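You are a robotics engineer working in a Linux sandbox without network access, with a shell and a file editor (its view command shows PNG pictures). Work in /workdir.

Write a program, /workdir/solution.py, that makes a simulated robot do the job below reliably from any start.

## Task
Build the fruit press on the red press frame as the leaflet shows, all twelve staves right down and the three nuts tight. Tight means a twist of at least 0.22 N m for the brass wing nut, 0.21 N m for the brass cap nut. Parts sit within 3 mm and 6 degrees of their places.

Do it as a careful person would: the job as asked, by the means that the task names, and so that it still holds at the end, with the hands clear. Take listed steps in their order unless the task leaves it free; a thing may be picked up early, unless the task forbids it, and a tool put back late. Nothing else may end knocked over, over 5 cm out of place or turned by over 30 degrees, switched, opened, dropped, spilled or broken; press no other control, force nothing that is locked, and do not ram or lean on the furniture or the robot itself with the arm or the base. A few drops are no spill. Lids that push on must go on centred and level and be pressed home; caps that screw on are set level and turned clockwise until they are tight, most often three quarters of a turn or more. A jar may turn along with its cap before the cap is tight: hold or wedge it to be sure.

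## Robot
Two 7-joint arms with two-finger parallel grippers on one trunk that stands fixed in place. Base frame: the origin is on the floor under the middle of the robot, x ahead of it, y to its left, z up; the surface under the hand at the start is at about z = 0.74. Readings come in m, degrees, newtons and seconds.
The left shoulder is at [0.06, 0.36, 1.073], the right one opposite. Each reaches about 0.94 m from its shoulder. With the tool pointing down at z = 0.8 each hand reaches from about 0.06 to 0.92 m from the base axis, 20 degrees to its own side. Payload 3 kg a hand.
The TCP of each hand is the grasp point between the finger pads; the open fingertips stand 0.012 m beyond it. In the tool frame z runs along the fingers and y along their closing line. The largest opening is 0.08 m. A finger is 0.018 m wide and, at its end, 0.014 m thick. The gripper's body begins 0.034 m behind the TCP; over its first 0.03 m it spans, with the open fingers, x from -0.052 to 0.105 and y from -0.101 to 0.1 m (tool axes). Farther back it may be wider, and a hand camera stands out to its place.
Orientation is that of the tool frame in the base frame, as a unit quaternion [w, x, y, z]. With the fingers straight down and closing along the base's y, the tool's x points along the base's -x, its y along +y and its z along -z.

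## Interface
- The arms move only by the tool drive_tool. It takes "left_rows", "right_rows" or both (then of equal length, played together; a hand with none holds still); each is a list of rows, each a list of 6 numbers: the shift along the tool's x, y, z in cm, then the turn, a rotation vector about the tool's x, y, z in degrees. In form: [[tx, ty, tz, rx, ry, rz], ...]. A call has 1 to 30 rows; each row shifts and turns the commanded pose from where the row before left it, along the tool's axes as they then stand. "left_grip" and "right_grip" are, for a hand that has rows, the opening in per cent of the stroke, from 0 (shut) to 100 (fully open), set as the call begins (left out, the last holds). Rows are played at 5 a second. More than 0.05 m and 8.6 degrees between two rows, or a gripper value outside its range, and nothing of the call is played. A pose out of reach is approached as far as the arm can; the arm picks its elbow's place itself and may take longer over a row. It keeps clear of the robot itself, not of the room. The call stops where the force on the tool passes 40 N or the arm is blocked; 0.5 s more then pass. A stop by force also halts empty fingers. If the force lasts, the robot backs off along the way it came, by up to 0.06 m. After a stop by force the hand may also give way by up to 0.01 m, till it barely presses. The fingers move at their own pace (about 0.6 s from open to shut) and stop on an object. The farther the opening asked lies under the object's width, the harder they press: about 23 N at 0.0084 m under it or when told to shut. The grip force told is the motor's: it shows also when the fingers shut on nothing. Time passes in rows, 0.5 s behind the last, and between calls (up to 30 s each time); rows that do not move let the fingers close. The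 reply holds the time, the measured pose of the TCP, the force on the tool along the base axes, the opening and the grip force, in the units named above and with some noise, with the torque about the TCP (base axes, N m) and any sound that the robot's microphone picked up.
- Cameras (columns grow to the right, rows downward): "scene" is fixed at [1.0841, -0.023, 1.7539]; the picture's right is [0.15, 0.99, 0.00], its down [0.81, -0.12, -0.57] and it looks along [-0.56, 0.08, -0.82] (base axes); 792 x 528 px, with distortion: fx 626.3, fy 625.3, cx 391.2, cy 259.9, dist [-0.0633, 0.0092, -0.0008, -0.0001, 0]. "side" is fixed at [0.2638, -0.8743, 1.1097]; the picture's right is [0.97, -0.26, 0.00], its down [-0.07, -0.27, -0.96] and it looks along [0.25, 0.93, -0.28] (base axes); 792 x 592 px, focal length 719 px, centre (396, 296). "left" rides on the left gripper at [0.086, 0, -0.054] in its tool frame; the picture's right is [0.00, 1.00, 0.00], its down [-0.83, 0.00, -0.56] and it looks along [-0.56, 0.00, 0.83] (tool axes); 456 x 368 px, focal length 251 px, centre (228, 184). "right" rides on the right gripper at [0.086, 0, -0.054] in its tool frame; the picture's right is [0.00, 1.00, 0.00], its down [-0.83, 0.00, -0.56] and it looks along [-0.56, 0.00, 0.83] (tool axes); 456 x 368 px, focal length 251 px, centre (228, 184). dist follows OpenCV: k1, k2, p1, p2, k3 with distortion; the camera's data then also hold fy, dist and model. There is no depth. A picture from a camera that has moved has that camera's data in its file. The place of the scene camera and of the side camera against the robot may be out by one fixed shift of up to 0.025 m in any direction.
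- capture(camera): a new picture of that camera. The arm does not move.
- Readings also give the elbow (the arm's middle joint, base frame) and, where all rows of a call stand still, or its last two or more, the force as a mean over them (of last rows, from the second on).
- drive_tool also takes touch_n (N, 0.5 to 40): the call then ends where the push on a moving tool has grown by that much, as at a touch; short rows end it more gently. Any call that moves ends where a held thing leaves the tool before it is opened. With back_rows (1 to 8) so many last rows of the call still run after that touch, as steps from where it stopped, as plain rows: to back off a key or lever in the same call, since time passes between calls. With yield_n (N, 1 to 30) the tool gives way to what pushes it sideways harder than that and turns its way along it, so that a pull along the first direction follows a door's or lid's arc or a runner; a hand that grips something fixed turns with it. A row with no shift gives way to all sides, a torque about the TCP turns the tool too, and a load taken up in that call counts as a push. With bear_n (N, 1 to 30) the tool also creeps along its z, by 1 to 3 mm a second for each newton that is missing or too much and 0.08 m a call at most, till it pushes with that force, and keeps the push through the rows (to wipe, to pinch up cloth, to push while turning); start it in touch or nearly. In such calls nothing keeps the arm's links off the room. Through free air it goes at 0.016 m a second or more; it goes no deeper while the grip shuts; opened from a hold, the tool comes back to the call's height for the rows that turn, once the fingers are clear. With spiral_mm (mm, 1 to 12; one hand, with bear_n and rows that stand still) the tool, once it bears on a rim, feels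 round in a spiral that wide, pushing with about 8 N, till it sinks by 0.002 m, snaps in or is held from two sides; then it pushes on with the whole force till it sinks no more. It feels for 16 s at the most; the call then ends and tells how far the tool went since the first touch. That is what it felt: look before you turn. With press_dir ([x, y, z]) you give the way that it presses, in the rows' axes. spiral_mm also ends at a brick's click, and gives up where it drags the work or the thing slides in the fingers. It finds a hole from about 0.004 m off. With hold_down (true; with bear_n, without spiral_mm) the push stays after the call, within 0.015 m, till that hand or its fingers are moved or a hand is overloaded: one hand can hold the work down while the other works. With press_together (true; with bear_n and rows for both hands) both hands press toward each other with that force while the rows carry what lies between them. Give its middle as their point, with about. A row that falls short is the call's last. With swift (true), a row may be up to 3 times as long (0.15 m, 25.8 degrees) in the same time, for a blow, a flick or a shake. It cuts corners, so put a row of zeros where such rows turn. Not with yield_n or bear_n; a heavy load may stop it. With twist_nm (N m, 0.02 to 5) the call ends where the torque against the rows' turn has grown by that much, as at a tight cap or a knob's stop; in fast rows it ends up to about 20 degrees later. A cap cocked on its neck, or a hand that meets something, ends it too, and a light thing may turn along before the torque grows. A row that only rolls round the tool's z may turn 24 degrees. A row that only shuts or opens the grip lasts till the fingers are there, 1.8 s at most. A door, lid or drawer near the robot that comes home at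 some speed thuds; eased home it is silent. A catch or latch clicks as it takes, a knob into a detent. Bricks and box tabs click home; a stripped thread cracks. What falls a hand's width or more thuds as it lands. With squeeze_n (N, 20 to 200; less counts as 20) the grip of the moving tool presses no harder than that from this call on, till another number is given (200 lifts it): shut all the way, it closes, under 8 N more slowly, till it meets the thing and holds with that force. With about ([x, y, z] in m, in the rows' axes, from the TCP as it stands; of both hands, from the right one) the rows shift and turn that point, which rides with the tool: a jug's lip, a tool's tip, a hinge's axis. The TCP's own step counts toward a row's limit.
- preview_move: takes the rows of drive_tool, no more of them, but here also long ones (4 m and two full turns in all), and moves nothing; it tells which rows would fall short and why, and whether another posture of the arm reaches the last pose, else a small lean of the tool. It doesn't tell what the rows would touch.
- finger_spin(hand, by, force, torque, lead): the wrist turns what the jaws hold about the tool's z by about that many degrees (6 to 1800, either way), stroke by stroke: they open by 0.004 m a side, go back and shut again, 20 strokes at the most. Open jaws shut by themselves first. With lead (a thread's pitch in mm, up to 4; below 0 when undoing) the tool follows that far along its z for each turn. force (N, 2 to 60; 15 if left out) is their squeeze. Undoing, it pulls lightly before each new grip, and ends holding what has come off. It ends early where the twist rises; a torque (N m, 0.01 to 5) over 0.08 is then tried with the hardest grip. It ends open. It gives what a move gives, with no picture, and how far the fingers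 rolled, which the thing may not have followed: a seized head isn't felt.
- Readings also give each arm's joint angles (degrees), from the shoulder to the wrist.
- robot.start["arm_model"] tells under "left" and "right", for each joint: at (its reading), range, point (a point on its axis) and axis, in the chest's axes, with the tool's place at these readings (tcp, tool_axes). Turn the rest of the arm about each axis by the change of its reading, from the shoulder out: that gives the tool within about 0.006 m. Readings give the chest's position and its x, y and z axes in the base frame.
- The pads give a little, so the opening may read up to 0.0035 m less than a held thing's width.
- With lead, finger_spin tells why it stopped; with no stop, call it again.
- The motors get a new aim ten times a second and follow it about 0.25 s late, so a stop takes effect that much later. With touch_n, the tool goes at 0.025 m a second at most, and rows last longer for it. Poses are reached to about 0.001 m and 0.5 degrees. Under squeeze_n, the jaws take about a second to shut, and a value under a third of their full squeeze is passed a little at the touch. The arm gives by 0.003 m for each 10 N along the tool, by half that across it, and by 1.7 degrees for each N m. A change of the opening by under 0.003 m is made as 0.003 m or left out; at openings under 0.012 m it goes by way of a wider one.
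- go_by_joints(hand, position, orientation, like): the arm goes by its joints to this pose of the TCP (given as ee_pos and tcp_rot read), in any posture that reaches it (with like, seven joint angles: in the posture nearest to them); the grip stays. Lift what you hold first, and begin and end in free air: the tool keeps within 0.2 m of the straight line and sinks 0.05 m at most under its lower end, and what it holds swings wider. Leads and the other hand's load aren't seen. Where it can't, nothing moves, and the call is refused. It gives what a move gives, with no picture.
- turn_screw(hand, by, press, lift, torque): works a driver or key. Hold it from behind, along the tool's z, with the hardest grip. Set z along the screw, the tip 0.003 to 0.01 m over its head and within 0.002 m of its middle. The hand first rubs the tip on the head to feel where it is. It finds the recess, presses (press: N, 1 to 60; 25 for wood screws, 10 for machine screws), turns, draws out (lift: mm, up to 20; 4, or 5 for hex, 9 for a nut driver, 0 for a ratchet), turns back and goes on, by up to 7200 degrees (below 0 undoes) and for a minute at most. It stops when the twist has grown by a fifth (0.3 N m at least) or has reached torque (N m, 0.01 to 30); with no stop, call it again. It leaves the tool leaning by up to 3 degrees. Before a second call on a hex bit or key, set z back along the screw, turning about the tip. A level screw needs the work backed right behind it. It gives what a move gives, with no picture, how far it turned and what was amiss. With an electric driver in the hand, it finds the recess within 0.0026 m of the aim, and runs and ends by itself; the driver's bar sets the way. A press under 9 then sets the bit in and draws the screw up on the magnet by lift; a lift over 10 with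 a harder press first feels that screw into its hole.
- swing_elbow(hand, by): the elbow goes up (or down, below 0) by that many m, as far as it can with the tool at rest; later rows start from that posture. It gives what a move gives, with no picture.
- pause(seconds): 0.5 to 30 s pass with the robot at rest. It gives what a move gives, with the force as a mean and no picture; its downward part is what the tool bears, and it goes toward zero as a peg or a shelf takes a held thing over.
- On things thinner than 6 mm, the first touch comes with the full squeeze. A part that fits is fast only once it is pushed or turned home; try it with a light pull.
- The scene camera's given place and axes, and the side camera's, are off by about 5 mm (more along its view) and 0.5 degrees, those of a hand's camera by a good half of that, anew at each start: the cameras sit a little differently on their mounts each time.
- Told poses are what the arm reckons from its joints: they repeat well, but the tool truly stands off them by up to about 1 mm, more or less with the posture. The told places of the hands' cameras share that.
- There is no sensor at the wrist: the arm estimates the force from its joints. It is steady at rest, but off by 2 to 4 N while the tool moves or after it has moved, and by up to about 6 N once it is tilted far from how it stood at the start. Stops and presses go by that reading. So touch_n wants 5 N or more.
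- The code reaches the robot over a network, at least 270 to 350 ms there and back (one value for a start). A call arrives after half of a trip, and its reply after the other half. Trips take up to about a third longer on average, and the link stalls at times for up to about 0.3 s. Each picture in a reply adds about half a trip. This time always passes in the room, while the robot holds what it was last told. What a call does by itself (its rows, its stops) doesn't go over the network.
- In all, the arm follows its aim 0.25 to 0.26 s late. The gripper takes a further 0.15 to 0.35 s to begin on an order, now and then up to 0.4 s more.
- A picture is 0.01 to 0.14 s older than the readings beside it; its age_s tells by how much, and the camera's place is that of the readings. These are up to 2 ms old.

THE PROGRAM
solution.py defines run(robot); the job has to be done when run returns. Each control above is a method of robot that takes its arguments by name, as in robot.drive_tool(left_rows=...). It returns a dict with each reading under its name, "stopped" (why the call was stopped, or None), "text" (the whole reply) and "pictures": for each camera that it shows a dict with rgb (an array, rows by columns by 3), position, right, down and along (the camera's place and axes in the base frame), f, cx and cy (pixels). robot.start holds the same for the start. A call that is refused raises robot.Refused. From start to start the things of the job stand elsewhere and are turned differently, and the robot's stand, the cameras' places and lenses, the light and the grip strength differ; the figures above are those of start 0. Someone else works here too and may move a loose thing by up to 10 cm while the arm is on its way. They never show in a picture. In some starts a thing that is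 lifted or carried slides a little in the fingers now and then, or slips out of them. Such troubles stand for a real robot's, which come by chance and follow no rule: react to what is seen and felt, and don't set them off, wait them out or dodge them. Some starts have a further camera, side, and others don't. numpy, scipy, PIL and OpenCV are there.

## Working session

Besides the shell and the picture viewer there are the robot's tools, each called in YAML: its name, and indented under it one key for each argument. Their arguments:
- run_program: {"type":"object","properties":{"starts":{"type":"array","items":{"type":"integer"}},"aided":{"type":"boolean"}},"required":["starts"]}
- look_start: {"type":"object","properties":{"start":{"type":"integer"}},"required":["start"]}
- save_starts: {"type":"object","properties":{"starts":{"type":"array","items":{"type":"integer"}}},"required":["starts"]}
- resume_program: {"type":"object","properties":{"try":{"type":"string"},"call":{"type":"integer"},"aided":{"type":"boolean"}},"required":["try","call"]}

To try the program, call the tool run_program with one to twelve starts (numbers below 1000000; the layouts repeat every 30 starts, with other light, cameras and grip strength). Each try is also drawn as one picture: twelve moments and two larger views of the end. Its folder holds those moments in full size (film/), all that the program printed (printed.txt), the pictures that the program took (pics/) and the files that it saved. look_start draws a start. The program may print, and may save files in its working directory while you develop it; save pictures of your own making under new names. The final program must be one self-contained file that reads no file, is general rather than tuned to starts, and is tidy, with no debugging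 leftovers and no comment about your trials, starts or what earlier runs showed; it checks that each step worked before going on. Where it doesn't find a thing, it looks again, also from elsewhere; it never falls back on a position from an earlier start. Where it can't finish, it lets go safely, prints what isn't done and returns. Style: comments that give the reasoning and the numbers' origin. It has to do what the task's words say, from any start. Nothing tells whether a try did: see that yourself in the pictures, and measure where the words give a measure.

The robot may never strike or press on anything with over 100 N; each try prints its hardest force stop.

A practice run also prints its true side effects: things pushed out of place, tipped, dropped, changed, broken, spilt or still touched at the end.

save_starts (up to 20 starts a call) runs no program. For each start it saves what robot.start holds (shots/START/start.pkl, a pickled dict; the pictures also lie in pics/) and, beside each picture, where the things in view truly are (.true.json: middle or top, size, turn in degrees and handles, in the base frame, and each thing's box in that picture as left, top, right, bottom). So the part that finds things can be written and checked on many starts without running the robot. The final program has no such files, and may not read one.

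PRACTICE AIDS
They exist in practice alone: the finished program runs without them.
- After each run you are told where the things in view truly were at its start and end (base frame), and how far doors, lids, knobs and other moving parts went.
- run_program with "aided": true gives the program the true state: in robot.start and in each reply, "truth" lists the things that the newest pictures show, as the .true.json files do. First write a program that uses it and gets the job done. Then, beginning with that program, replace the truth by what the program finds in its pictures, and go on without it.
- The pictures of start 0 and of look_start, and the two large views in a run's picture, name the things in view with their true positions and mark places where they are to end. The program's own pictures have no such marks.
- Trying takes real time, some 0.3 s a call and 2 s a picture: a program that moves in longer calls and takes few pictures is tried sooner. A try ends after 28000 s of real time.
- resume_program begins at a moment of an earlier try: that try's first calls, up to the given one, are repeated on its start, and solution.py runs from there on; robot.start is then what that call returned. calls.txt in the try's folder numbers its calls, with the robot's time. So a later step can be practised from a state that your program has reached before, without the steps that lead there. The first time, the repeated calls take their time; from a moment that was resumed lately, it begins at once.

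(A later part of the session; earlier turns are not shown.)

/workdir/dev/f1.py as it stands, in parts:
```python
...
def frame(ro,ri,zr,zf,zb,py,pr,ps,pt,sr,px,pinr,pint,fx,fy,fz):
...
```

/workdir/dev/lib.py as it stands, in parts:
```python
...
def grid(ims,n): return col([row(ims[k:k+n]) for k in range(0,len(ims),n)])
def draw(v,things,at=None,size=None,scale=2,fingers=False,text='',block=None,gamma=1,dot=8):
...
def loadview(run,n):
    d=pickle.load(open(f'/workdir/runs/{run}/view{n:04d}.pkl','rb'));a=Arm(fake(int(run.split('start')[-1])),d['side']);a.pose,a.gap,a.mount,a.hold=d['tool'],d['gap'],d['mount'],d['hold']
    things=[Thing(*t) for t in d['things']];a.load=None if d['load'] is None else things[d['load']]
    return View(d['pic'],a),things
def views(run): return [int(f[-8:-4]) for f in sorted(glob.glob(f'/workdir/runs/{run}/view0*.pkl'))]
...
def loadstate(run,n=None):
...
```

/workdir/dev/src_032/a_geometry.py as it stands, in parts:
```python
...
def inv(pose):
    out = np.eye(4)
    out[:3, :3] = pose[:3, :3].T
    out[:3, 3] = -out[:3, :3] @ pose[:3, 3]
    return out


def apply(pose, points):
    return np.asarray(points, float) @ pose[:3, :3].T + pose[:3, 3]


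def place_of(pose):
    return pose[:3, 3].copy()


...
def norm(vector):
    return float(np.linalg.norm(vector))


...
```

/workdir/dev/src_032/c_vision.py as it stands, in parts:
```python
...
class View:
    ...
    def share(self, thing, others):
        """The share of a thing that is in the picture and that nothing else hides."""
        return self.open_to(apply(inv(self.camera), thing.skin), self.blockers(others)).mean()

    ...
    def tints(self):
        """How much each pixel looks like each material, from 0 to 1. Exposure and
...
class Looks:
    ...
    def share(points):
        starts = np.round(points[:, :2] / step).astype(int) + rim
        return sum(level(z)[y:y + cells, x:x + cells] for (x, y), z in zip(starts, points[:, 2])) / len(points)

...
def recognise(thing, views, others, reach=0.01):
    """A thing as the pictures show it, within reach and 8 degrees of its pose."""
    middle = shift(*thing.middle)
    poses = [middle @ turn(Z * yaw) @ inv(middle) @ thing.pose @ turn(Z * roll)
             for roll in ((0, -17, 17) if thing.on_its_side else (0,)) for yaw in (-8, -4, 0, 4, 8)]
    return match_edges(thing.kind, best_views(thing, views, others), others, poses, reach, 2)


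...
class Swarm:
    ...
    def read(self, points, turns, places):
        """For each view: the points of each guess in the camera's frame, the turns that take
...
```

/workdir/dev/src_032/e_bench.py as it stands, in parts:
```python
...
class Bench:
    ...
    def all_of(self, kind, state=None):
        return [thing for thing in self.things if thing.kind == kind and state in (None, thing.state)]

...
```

```bash
cd /workdir; grep -vE "\] (turn|survey)" runs/032_start51/say.txt | grep -n "" | sed -n '/wing nut/,$p' | grep -v "spot \(stave\|cage\|head\|handle\|cap\)" | grep -A28 -B8 "stopped on its way" | cut -c1-170
```

```text
153:[367 870s] grasp [ 0.3 -0.5 0.3] gap 0.0228 of 0.0240 [ 0.5 0.7 -0.3] 38.3
154:[371 877s] hold collar [-0.9 -0. 0.5 -0.1 0.2 -0. ] match 0.78 0.78 gap 0.0228
155:[371 877s] aim [0.1 0.4 0.1] [0.1 0.4 0.4] 0.72 47
156:[373 884s] lowered [-0.2 -0.5 -0.1 -0.2 -0.2 0.1] [-1.1 -0.7 1.6] tool changed by as much as was as
157:[376 888s] inspect collar [ 0. -0. -0. -0. -0. 0.1] e0.80 c0.31
158:[376 888s] pick wing nut left 1.47/1.71 rough True slant False lean 10 yaw -46 -> 0 tilt 90 -> 91  
159:[379 898s] spot wing nut ['0.77/0.64', '0.77/0.64'] [-0.7 -0.6 0.1 0. 1. -0. ]
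160:[382 906s] grasp [-0.2 0.1 -0.1] gap 0.0346 of 0.0356 [0.5 1.2 1.9] 37.9
161:[384 910s] TROUBLE the left hand was stopped on its way: stopped in row 6 (left hand): the held thing left the tool; the commanded pose is now the measured one
164:[408 952s] spot wing nut ['0.76/0.62'] [ 0.3 -0.2 -0.1 -0. -0. 0.4]
165:[408 952s] guess wing nut [-82.8 41.9 9.8] tilt 81 0.78/0.70
166:[419 984s] close 3 [-83.9 42.2 8.6] tilt 90 0.70/0.47
167:[419 984s] TROUBLE no hand can take the wing nut to its seat
168:[432 1028s] elbow 0.0 [-13.3 -25.1 -15.5 131.3 -6.9 73.2 -25.6] 0.04
171:[443 1045s] spot wing nut ['0.73/0.63'] [ -0.4 -0.1 -0.1 0.2 -1.4 -17. ]
172:[443 1045s] spot wing nut ['0.71/0.66'] [ 0. -0.2 0.1 -0. -0. 0.2]
173:[443 1045s] TROUBLE no hand can take the wing nut to its seat
176:[469 1111s] spot wing nut ['0.67/0.64'] [ 0.5 -0.3 0.7 -0.2 1.2 -17. ]
177:[469 1111s] spot wing nut ['0.74/0.64'] [-0.2 0. 0.1 0. 0. -0.5]
178:[469 1111s] pick wing nut left 0.35/1.64 rough False slant False lean 0 yaw -78 -> -90 tilt 0 -> 0  
179:[476 1130s] spot wing nut ['0.78/0.83', '0.78/0.83'] [ 0. -0.1 0.1 -0. -0. -0.8]
180:[479 1137s] grasp [-0. -0.6 0.6] gap 0.0161 of 0.0170 [-1.3 0.8 0.7] 38.1
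181:[485 1149s] hold wing nut [ 0.3 -0.1 0.2 1.7 -0.6 -0.6] match 0.80 0.80 gap 0.0161
182:[485 1149s] aim [-0.6 -0.5 0. ] [0.3 0.2 0.4] 0.66 35
183:[487 1154s] lowered [ 0.8 -0.4 -0. -0.2 -0.3 0. ] [-2. 1.7 1.5] tool changed by as much as was as
184:[489 1163s] started wing nut turned 235 z 6.38 risen 0.10 [-2.1 0.8 0. ] tool changed by as much as was as
185:[494 1171s] inspect wing nut [ 0.6 -0.6 -0.2 0. 0. 92.8] e0.82 c0.60
186:[597 1375s] inspect wing nut [ 0.6 -0.8 -0. 0. -0. 122.7] e0.78 c0.68
187:[597 1375s] TROUBLE no hand can take the wing nut to its seat
190:[620 1434s] spot wing nut ['0.67/0.67'] [ -0.4 -0.2 -0.1 0.1 -0.6 -17. ]
191:[620 1434s] TROUBLE no hand can take the wing nut to its seat
194:[646 1497s] spot wing nut ['0.76/0.60'] [ 0.7 0.1 -0.8 0.1 -0.4 -17. ]
```

```bash
cd /workdir; for s in 53 59 74; do echo == $s; grep -vE "\] (turn|survey)" runs/032_start$s/say.txt | grep -B22 -m1 "collar could not be got" | cut -c1-150 | sed 's/rough False //;s/slant False //'; done
```

```text
== 53
[430 1078s] guess collar [-128.7 57. 4.1] tilt 0 0.84/0.73
[436 1096s] close 4 [-129.1 56.9 3.8] tilt 0 0.78/0.66
[436 1096s] pick collar left 0.83/0.96 rough True lean 10 yaw -30 -> -45 tilt 0 -> 10  
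[443 1121s] spot collar ['0.73/0.00'] [-0.1 -0.1 0.3 0. -0. -4. ]
[454 1144s] guess collar [-128.7 56.9 4.3] tilt 0 0.80/0.71
[460 1161s] close 4 [-129.1 57.1 3.6] tilt 1 0.85/0.67
[460 1161s] pick collar left 0.78/0.91 rough True lean 10 yaw -30 -> -45 tilt 1 -> 11  
[467 1186s] spot collar ['0.73/0.00'] [-0.1 -0.5 0.3 -0. 0. 4. ]
[478 1209s] guess collar [-128.9 56.9 3.5] tilt 0 0.79/0.74
[484 1226s] close 4 [-129. 56.9 4. ] tilt 0 0.84/0.70
[484 1226s] pick collar left 0.83/0.96 rough True lean 10 yaw -30 -> -45 tilt 0 -> 10  
[492 1252s] spot collar ['0.72/0.00'] [-0.8 -0.1 0.3 0. -0. -3.9]
[503 1274s] guess collar [-128.7 57. 3.6] tilt 0 0.87/0.75
[509 1292s] close 4 [-129.1 57. 3.7] tilt 1 0.85/0.68
[509 1292s] pick collar left 0.81/0.94 rough True lean 10 yaw -30 -> -45 tilt 1 -> 10  
[516 1317s] spot collar ['0.74/0.00'] [-0.5 -0.2 0.2 -0.1 -0.1 -5.5]
[527 1340s] guess collar [-128.9 56.8 3.7] tilt 0 0.82/0.76
[533 1357s] close 4 [-129.2 57. 3.7] tilt 0 0.80/0.68
[533 1357s] pick collar left 0.83/0.96 rough True lean 10 yaw -30 -> -45 tilt 0 -> 10  
[540 1382s] spot collar ['0.71/0.00'] [-0.5 -0.3 0.2 -0. -0. 8. ]
[551 1404s] guess collar [-128.8 56.9 4.2] tilt 0 0.84/0.73
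[557 1422s] close 4 [-128.9 57.2 3.9] tilt 0 0.82/0.68
[557 1422s] TROUBLE the collar could not be got ready
== 59
[349 862s] guess collar [117.6 -84.9 2.4] tilt 164 0.85/0.77
[357 881s] close 4 [118.1 -86.5 4.2] tilt 0 0.80/0.62
[357 881s] pick collar right 0.69/0.81 rough True lean 20 yaw 145 -> 45 tilt 0 -> 20  
[361 896s] spot collar ['0.75/0.00'] [ 0. 0.2 0.5 0. 0. -4. ]
[365 905s] guess collar [117.5 -84.9 4.4] tilt 164 0.87/0.77
[373 924s] close 4 [118. -86.2 4.1] tilt 0 0.84/0.61
[373 924s] pick collar right 0.69/0.81 rough True lean 20 yaw 143 -> 45 tilt 0 -> 20  
[377 938s] spot collar ['0.71/0.00'] [-0.4 -0.1 0.2 0. -0. -8. ]
[381 946s] guess collar [117.6 -84.6 3.4] tilt 163 0.85/0.77
[389 965s] close 4 [118.1 -86.1 3.8] tilt 0 0.83/0.59
[389 965s] pick collar right 0.69/0.81 rough True lean 20 yaw 143 -> 45 tilt 0 -> 20  
[393 979s] spot collar ['0.75/0.00', '0.02/0.18'] [-0.2 -0.2 0.5 0. -0. -4. ]
[397 988s] guess collar [117.6 -85.3 5.3] tilt 162 0.80/0.78
[405 1006s] close 4 [118.2 -86.4 4.2] tilt 0 0.83/0.57
[405 1006s] pick collar right 0.69/0.81 rough True lean 20 yaw 142 -> 45 tilt 0 -> 20  
[409 1022s] spot collar ['0.74/0.00', '0.03/0.23'] [-0.2 -0. 0.2 0. -0. -8. ]
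[413 1030s] guess collar [117.6 -85.2 3.9] tilt 164 0.85/0.77
[421 1049s] close 4 [118.4 -86.3 3.6] tilt 176 0.79/0.62
[421 1049s] pick collar right 1.27/1.39 rough True lean 20 yaw 142 -> 45 tilt 4 -> 22  
[425 1063s] spot collar ['0.61/0.00', '0.02/0.22'] [-1.2 0.4 0.3 0.4 0.3 7.1]
[429 1072s] guess collar [117.3 -86. 3.8] tilt 0 0.78/0.74
[437 1091s] close 4 [118. -86.2 3.8] tilt 2 0.84/0.63
[437 1091s] TROUBLE the collar could not be got ready
== 74
[463 1148s] guess collar [-118.5 54.1 5.2] tilt 172 0.77/0.75
[474 1175s] close 5 [-118.3 53.4 4.2] tilt 0 0.78/0.63
[474 1175s] pick collar left 1.06/1.17 rough True lean 20 yaw -50 -> -45 tilt 0 -> 20  
[481 1203s] spot collar ['0.70/0.00', '0.03/0.50', '0.12/0.24'] [-0.5 0.3 -0.1 0. 0. 4. ]
[490 1223s] guess collar [-118.5 54.3 4.1] tilt 0 0.75/0.71
[502 1256s] close 5 [-118.2 53.5 4.7] tilt 1 0.77/0.67
[502 1256s] pick collar left 0.87/0.98 rough True lean 20 yaw -50 -> -45 tilt 1 -> 19  
[505 1268s] spot collar ['0.70/0.00', '0.09/0.52', '0.01/0.46'] [-0.8 0.4 -0.6 0.1 0. 1.2]
[514 1288s] guess collar [-118.3 54.6 3.9] tilt 0 0.76/0.71
[526 1320s] close 5 [-118.2 53.6 3.9] tilt 0 0.79/0.64
[526 1320s] pick collar left 0.91/1.02 rough True lean 20 yaw -50 -> -45 tilt 0 -> 20  
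[529 1333s] spot collar ['0.75/0.00', '0.05/0.40', '0.12/0.24'] [-0.6 0.1 -0.2 0. 0. 4. ]
[538 1353s] guess collar [-118.6 54.3 3.8] tilt 0 0.74/0.75
[550 1385s] close 5 [-118.2 53.7 4.2] tilt 2 0.78/0.64
[550 1385s] pick collar left 0.88/0.99 rough True lean 20 yaw -50 -> -45 tilt 2 -> 19  
[553 1398s] spot collar ['0.69/0.00', '0.05/0.50', '0.12/0.23'] [-0.7 -0.1 -0.3 0.3 0. 7.6]
[561 1416s] guess collar [-118.2 54.4 4.2] tilt 170 0.82/0.73
[573 1448s] close 5 [-118. 53.5 4.1] tilt 0 0.78/0.64
[573 1448s] pick collar left 0.91/1.02 rough True lean 20 yaw -50 -> -45 tilt 0 -> 20  
[576 1461s] spot collar ['0.78/0.00', '0.03/0.52', '0.14/0.27'] [-0.8 0.4 -0.2 0. 0. 4. ]
[585 1481s] guess collar [-118.1 53.8 4.2] tilt 0 0.72/0.70
[596 1512s] close 5 [-118.1 53.5 4.3] tilt 2 0.76/0.64
[596 1512s] TROUBLE the collar could not be got ready
```

```bash
cd /workdir; cat > dev/t27.py <<'E'
exec(open('/workdir/dev/lib.py').read())
ims=[]
for run,n in (('032_start53',443),('032_start59',361),('032_start74',505)):
    v,T=loadview(run,n);h=min([t for t in T if t.kind=='collar'],key=lambda t:norm(t.middle-place_of(v.tool)));O=[t for t in T if t is not h and t.state!='lost']
    s=recognise(h,[v],O)
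    ims.append(draw(v,[],scale=1,text=f'{run} {s.edges:.2f}/{s.colour:.2f} share {v.share(h,O):.2f}'))
    ims.append(draw(v,[s]+O,scale=1,dot=5))
    ims.append(np.dstack([(v.tints[k]*255).astype('u1') for k in ('white','white','red')]))
cv2.imwrite('/workdir/v/s.png',grid(ims,3))
E
python3 dev/t27.py
```

```text
(no output)
```

View /workdir/v/s.png

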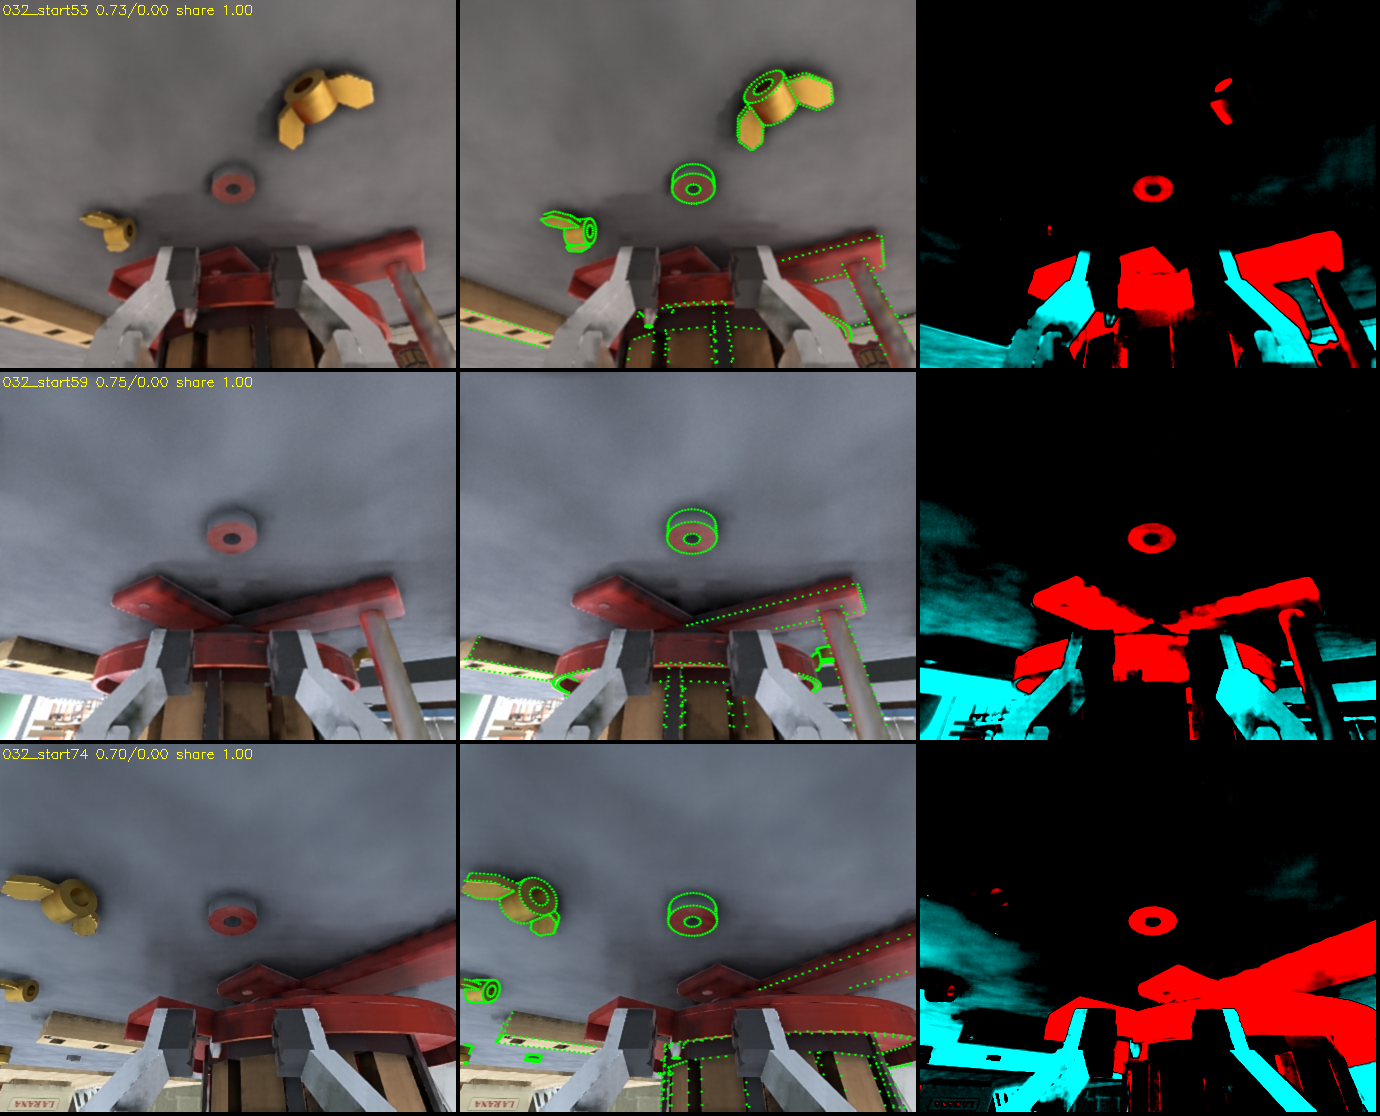

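```bash
cd /workdir; cat > dev/t29.py <<'E'
exec(open('/workdir/dev/lib.py').read())
s=loadstate('032_start51');F=s.frame.pose
for t in s.all_of('wing nut'): print(t.state,(inv(F)@t.pose).round(3))
ims=[]
for n in [k for k in views('032_start51') if 378<k<420]:
    v,T=loadview('032_start51',n);h=[t for t in s.all_of('wing nut') if t.state=='loose'][0]
    if n<382 or v.share(h,[t for t in T if t.kind!='wing nut'])>.5: ims.append(draw(v,[h],apply(F,(-.1,.04,.01)),(200,160),2,text=str(n),dot=4))
cv2.imwrite('/workdir/v/s.png',grid(ims[:6],3))
E
python3 dev/t29.py; grep "survey wing" runs/032_start51/say.txt | cut -c1-120; grep -A4 "^383 " runs/032_start51/log.txt | cut -c1-330
```

```text
loose [[ 0.019 -0.002  1.    -0.096]
 [ 1.    -0.003 -0.019  0.042]
 [ 0.003  1.     0.001  0.008]
 [ 0.     0.     0.     1.   ]]
built in [[-0.95   0.313 -0.001 -0.001]
 [-0.313 -0.95  -0.003 -0.125]
 [-0.001 -0.003  1.     0.207]
 [ 0.     0.     0.     1.   ]]
[26 49s] survey wing nut [(array([-94., 122.]), 0.72), (array([-204., -129.]), 0.69), (array([ 361., -708.]), 0.47)] Fal
[26 49s] survey wing nut [(array([-204., -129.]), 0.69), (array([ 361., -708.]), 0.47), (array([ 264., -708.]), 0.37)] T
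383 907.6 drive_tool {'left_rows': 3} [0.4002, 0.0224, 0.7852] gap 0.0346 F [-0.3, -0.6, 1.4] T [0.05, -0.21, -0.05] q [46.3, 22.6, -0.6, 145.5, 5.1, 2.0, -3.7] None | []
384 909.5 drive_tool {'left_rows': 18} [0.3996, 0.0231, 0.9137] gap 0.0245 F [-0.6, 1.2, 0.2] T [-0.04, -0.26, -0.02] q [48.4, 0.7, -3.7, 148.3, 0.4, 20.7, -0.1] stopped in row 6 (left hand): the held thing left the tool; the commanded pose is now the measured one | ['heard: thud']
385 911.4 drive_tool {'left_rows': 4} [0.4012, 0.0224, 0.8649] gap 0.0 F [-1.6, 1.3, 1.4] T [-0.29, -0.34, 0.04] q [47.7, 8.6, -2.7, 148.1, 2.4, 13.1, -2.3] None | []
386 913.5 drive_tool {'left_grip': 15.0, 'left_rows': 5} [0.4011, 0.0224, 0.8649] gap 0.012 F [-1.7, 1.3, 1.4] T [-0.3, -0.35, 0.02] q [47.7, 8.6, -2.7, 148.1, 2.4, 13.1, -2.2] None | []
387 915.5 drive_tool {'left_rows': 6} [0.4008, 0.0224, 0.9145] gap 0.012 F [-0.7, 0.5, 0.7] T [-0.09, -0.32, -0.06] q [47.6, 0.7, -2.9, 148.0, 0.7, 21.0, -0.9] None | []
```

View /workdir/v/s.png

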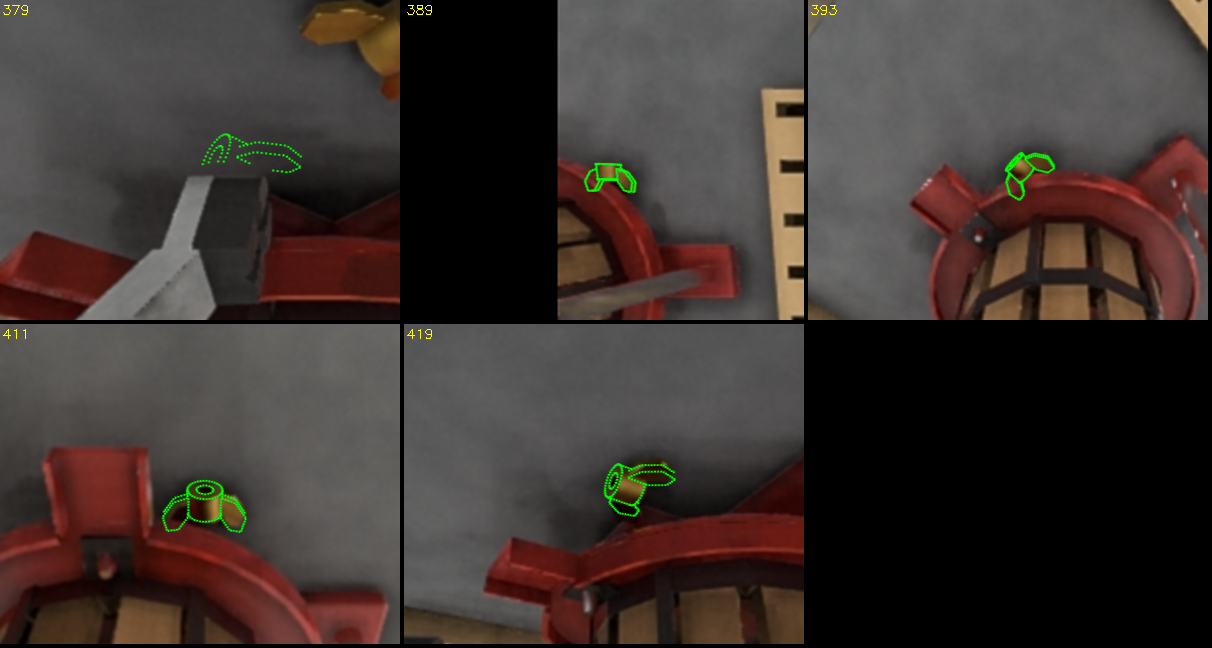

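```bash
cd /workdir; grep -vE "\] (turn|survey)" runs/032_start53/say.txt | grep -B9 -A3 "in the way" | cut -c1-170; grep -B3 -A2 "force on the tool passed\|40 N\|blocked" runs/032_start53/log.txt | cut -c1-300 | head -12; grep -vE "\] (turn|survey)" runs/032_start74/say.txt | grep -B4 -A22 "head could not" | grep -v "spot [^h]" | cut -c1-170
```

```text
[1117 2781s] landing 0.87 tilt 100 lean 10
[1120 2788s] set down [-1.4 0.4 -4.8] [-0.3 0.5 0.8] tool changed by as much as was as
[1123 2792s] spot wing nut ['0.29/0.68', '0.76/0.76'] [-12.1 -6.5 -0.9 -9.2 5.6 16.6]
[1123 2792s] pick wing nut left 1.13/1.24 rough True slant False lean 48 yaw -47 -> -45 tilt 90 -> 22  
[1125 2798s] spot wing nut ['0.69/0.88', '0.69/0.88'] [ 0.6 0.1 0.5 -0. -0.7 17. ]
[1128 2805s] grasp [-0.5 0.4 -0.1] gap 0.004 of 0.0410 [-2.6 0.5 0.8] 22.8
[1132 2811s] hold wing nut [-11.5 -0.6 3.4 1.1 0.6 -1.3] match 0.17 0.49 gap 0.004
[1132 2811s] landing 0.17 tilt 22 lean 24
[1134 2816s] set down [ -8.8 -0.2 -17.1] [-0.2 0.7 1. ] tool changed by as much as was as
[1134 2816s] TROUBLE something is in the way of the wing nut
[1138 2825s] set down [ 0.4 0.3 -0.4] [-1.2 0.2 1.7] None
[1162 2868s] spot handle ['0.65/0.52'] [-0.5 -0.5 -0.1 -0. 0. -0.2]
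[1162 2868s] spot cap nut ['0.87/0.76'] [ 0.3 0.2 0.2 -0. -0. 2.8]
927 2372.1 drive_tool {'right_rows': 6} [0.5498, 0.0247, 0.9956] gap 0.0228 F [-0.5, -0.3, -2.7] T [-0.01, -0.06, 0.22] q [36.5, 16.9, 1.8, 107.5, -0.8, 55.6, -51.2] None | []
928 2372.1 capture {'camera': 'right'} None gap None F None T None q None None | []
929 2374.6 drive_tool {'right_rows': 5} [0.5502, 0.0256, 0.9749] gap 0.0228 F [0.2, -0.9, -2.0] T [0.06, 0.09, 0.39] q [36.7, 18.7, 1.8, 108.0, -1.7, 53.5, -50.5] None | []
930 2378.4 drive_tool {'touch_n': 10, 'right_rows': 17} [0.5505, 0.0259, 0.9528] gap 0.0216 F [-0.3, -1.1, -3.3] T [0.06, -0.04, 0.3] q [36.5, 20.4, 2.0, 109.1, -1.8, 50.6, -50.5] stopped in row 15 (right hand): the force on the tool passed its limit at 40 N (the readings are from after the stop); t
931 2380.7 drive_tool {'right_grip': 42.0, 'right_rows': 5} [0.5505, 0.026, 0.9528] gap 0.0336 F [-0.4, -0.9, -3.4] T [0.05, -0.03, 0.27] q [36.5, 20.4, 2.0, 109.1, -1.8, 50.6, -50.5] None | ['stops so far: 1, the hardest at 40 N']
932 2382.7 drive_tool {'right_rows': 6} [0.5504, 0.026, 1.003] gap 0.0336 F [-0.1, -1.6, -2.7] T [0.17, -0.03, 0.09] q [36.2, 16.7, 2.4, 106.6, -1.6, 56.8, -50.6] None | ['stops so far: 1, the hardest at 40 N']
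933 2382.7 capture {'camera': 'right'} None gap None F None T None q None None | []
934 2391.2 drive_tool {'right_rows': 19} [0.4199, -0.5804, 1.1507] gap 0.0336 F [-0.2, -1.4, -1.5] T [0.02, 0.17, 0.1] q [-1.4, -27.6, -25.6, 131.9, -11.8, 73.9, -20.9] None | ['stops so far: 1, the hardest at 40 N']
935 2392.7 swing_elbow {'hand': 'right', 'by': 0.3} [0.4201, -0.5797, 1.1504] gap 0.0336 F [0.3, -0.5, -2.4] T [0.04, 0.08, 0.15] q [-14.0, -25.6, -14.9, 132.1, -6.5, 72.9, -25.6] None | ['stops so far: 1, the hardest at 40 N']
936 2394.2 go_by_joints {'hand': 'right', 'like': [-31.26608184372775, -24.616343342454726, -0.2426994919623251, 132.12623536411706, 0.09671332674941446, 72.61687969592691, -31.531388978422584], 'position': [0.4199, -0.5804, 1.1507], 'orientation': [0.0, 0.0, 1.0, 0.002]} [0.4198, -0.58, 1.1507] gap
937 2397.1 drive_tool {'left_grip': 45.00000000000001, 'left_rows': 10} [0.5317, 0.428, 0.912] gap 0.0356 F [-0.5, 0.1, 0.1] T [-0.11, 0.16, -0.03] q [-16.5, 3.0, 8.2, 141.8, -0.9, 35.1, -42.8] None | ['stops so far: 1, the hardest at 40 N']
938 2399.3 drive_tool {'left_grip': 45.00000000000001, 'left_rows': 7} [0.5306, 0.4281, 0.8041] gap 0.0356 F [-0.5, 1.3, 0.6] T [-0.28, 0.03, 0.24] q [-15.0, 19.1, 5.8, 141.4, -6.0, 19.7, -39.0] None | ['stops so far: 1, the hardest at 40 N']
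[247 587s] clear? cap nut later 0.07 False
[247 587s] pick head right 0.06/0.14 rough False slant False lean 0 yaw 93 -> 0 tilt 0 -> 0  
[250 596s] spot head ['0.83/0.91'] [-0.2 -0.7 0.5 0.1 -0.3 0. ]
[253 602s] grasp [ 0. 0.5 -0.4] gap 0.0136 of 0.0100 [-1.1 -0.9 2.4] 20.1
[255 607s] TROUBLE the head could not be gripped
[279 652s] spot head ['0.73/0.90'] [ 0.1 -0.3 -0.3 0.1 -0.1 0. ]
[279 652s] spot handle ['0.62/0.50'] [ 0.6 0.2 -0.6 0. 0.1 0.9]
[279 652s] pick head right 0.14/0.22 rough False slant False lean 0 yaw -87 -> 0 tilt 0 -> 0  
[281 660s] spot head ['0.80/0.91'] [ 0.4 -0.4 0.5 -0.1 -0.1 -0. ]
[284 667s] grasp [-0.2 0.2 -0.1] gap 0.0099 of 0.0100 [-1.1 -0.3 2.9] 20.3
[288 675s] hold head [ 0.2 -0. 0.5 -0.2 -0.3 -0.2] match 0.81 0.81 gap 0.0099
[288 675s] aim [ 0.6 -0.6 0. ] [0. 0.1 0.2] 0.69 404
[290 682s] lowered [ 0.6 -0.3 0. -0.2 -0.2 -0.1] [-0.4 -0.3 -0.9] tool changed by as much as was as
[293 686s] inspect head [-0.6 -0.6 -0. -0.1 0.1 -0.1] e0.79 c0.83
[293 686s] pick collar left 1.04/1.15 rough True slant False lean 20 yaw -50 -> -45 tilt 0 -> 20  
[310 731s] guess collar [-118.7 54.2 4.2] tilt 0 0.71/0.66
[322 763s] close 5 [-118.2 53.5 4.3] tilt 0 0.78/0.68
[322 763s] pick collar left 0.90/1.01 rough True slant False lean 20 yaw -50 -> -45 tilt 0 -> 20  
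[335 798s] guess collar [-118.5 54.1 5.4] tilt 172 0.78/0.69
[346 825s] close 5 [-118.4 53.6 4.2] tilt 0 0.75/0.62
```

```bash
cd /workdir; wc -l src/*.py; cat dev/final.sh dev/build.sh dev/res.sh; cat dev/ed.py; diff -r src dev/src_032 && echo same
```

```text
   231 src/a_geometry.py
   326 src/b_models.py
   510 src/c_vision.py
   240 src/d_arm.py
   298 src/e_bench.py
   206 src/f_grips.py
   407 src/g_hands.py
   211 src/h_press.py
  2429 total
cd /workdir; cat src/[a-z]_*.py | grep -v '#DEV$' > solution.py; python3 -m py_compile solution.py && grep -nE "say\(|save\(|mmdeg|DEV" solution.py; wc -l solution.py
cd /workdir; cat src/[a-z]_*.py "$@" > solution.py
# res.sh run call [extra.py]: dev build that resumes from a saved state
cd /workdir; r=$(basename $(ls -d runs/$1* | head -1)); echo "RESUME=('$r',$2)" > /tmp/res.py; sh dev/build.sh dev/harness.py /tmp/res.py $3; ls runs/$r/state$(printf %04d $2).pkl
def sub(f,a,b,n=1):
    f='/workdir/src/'+[x for x in __import__('os').listdir('/workdir/src') if x.startswith(f+'_')][0]
    s=open(f).read(); assert s.count(a)==n,(f,a,s.count(a)); open(f,'w').write(s.replace(a,b))
same
```

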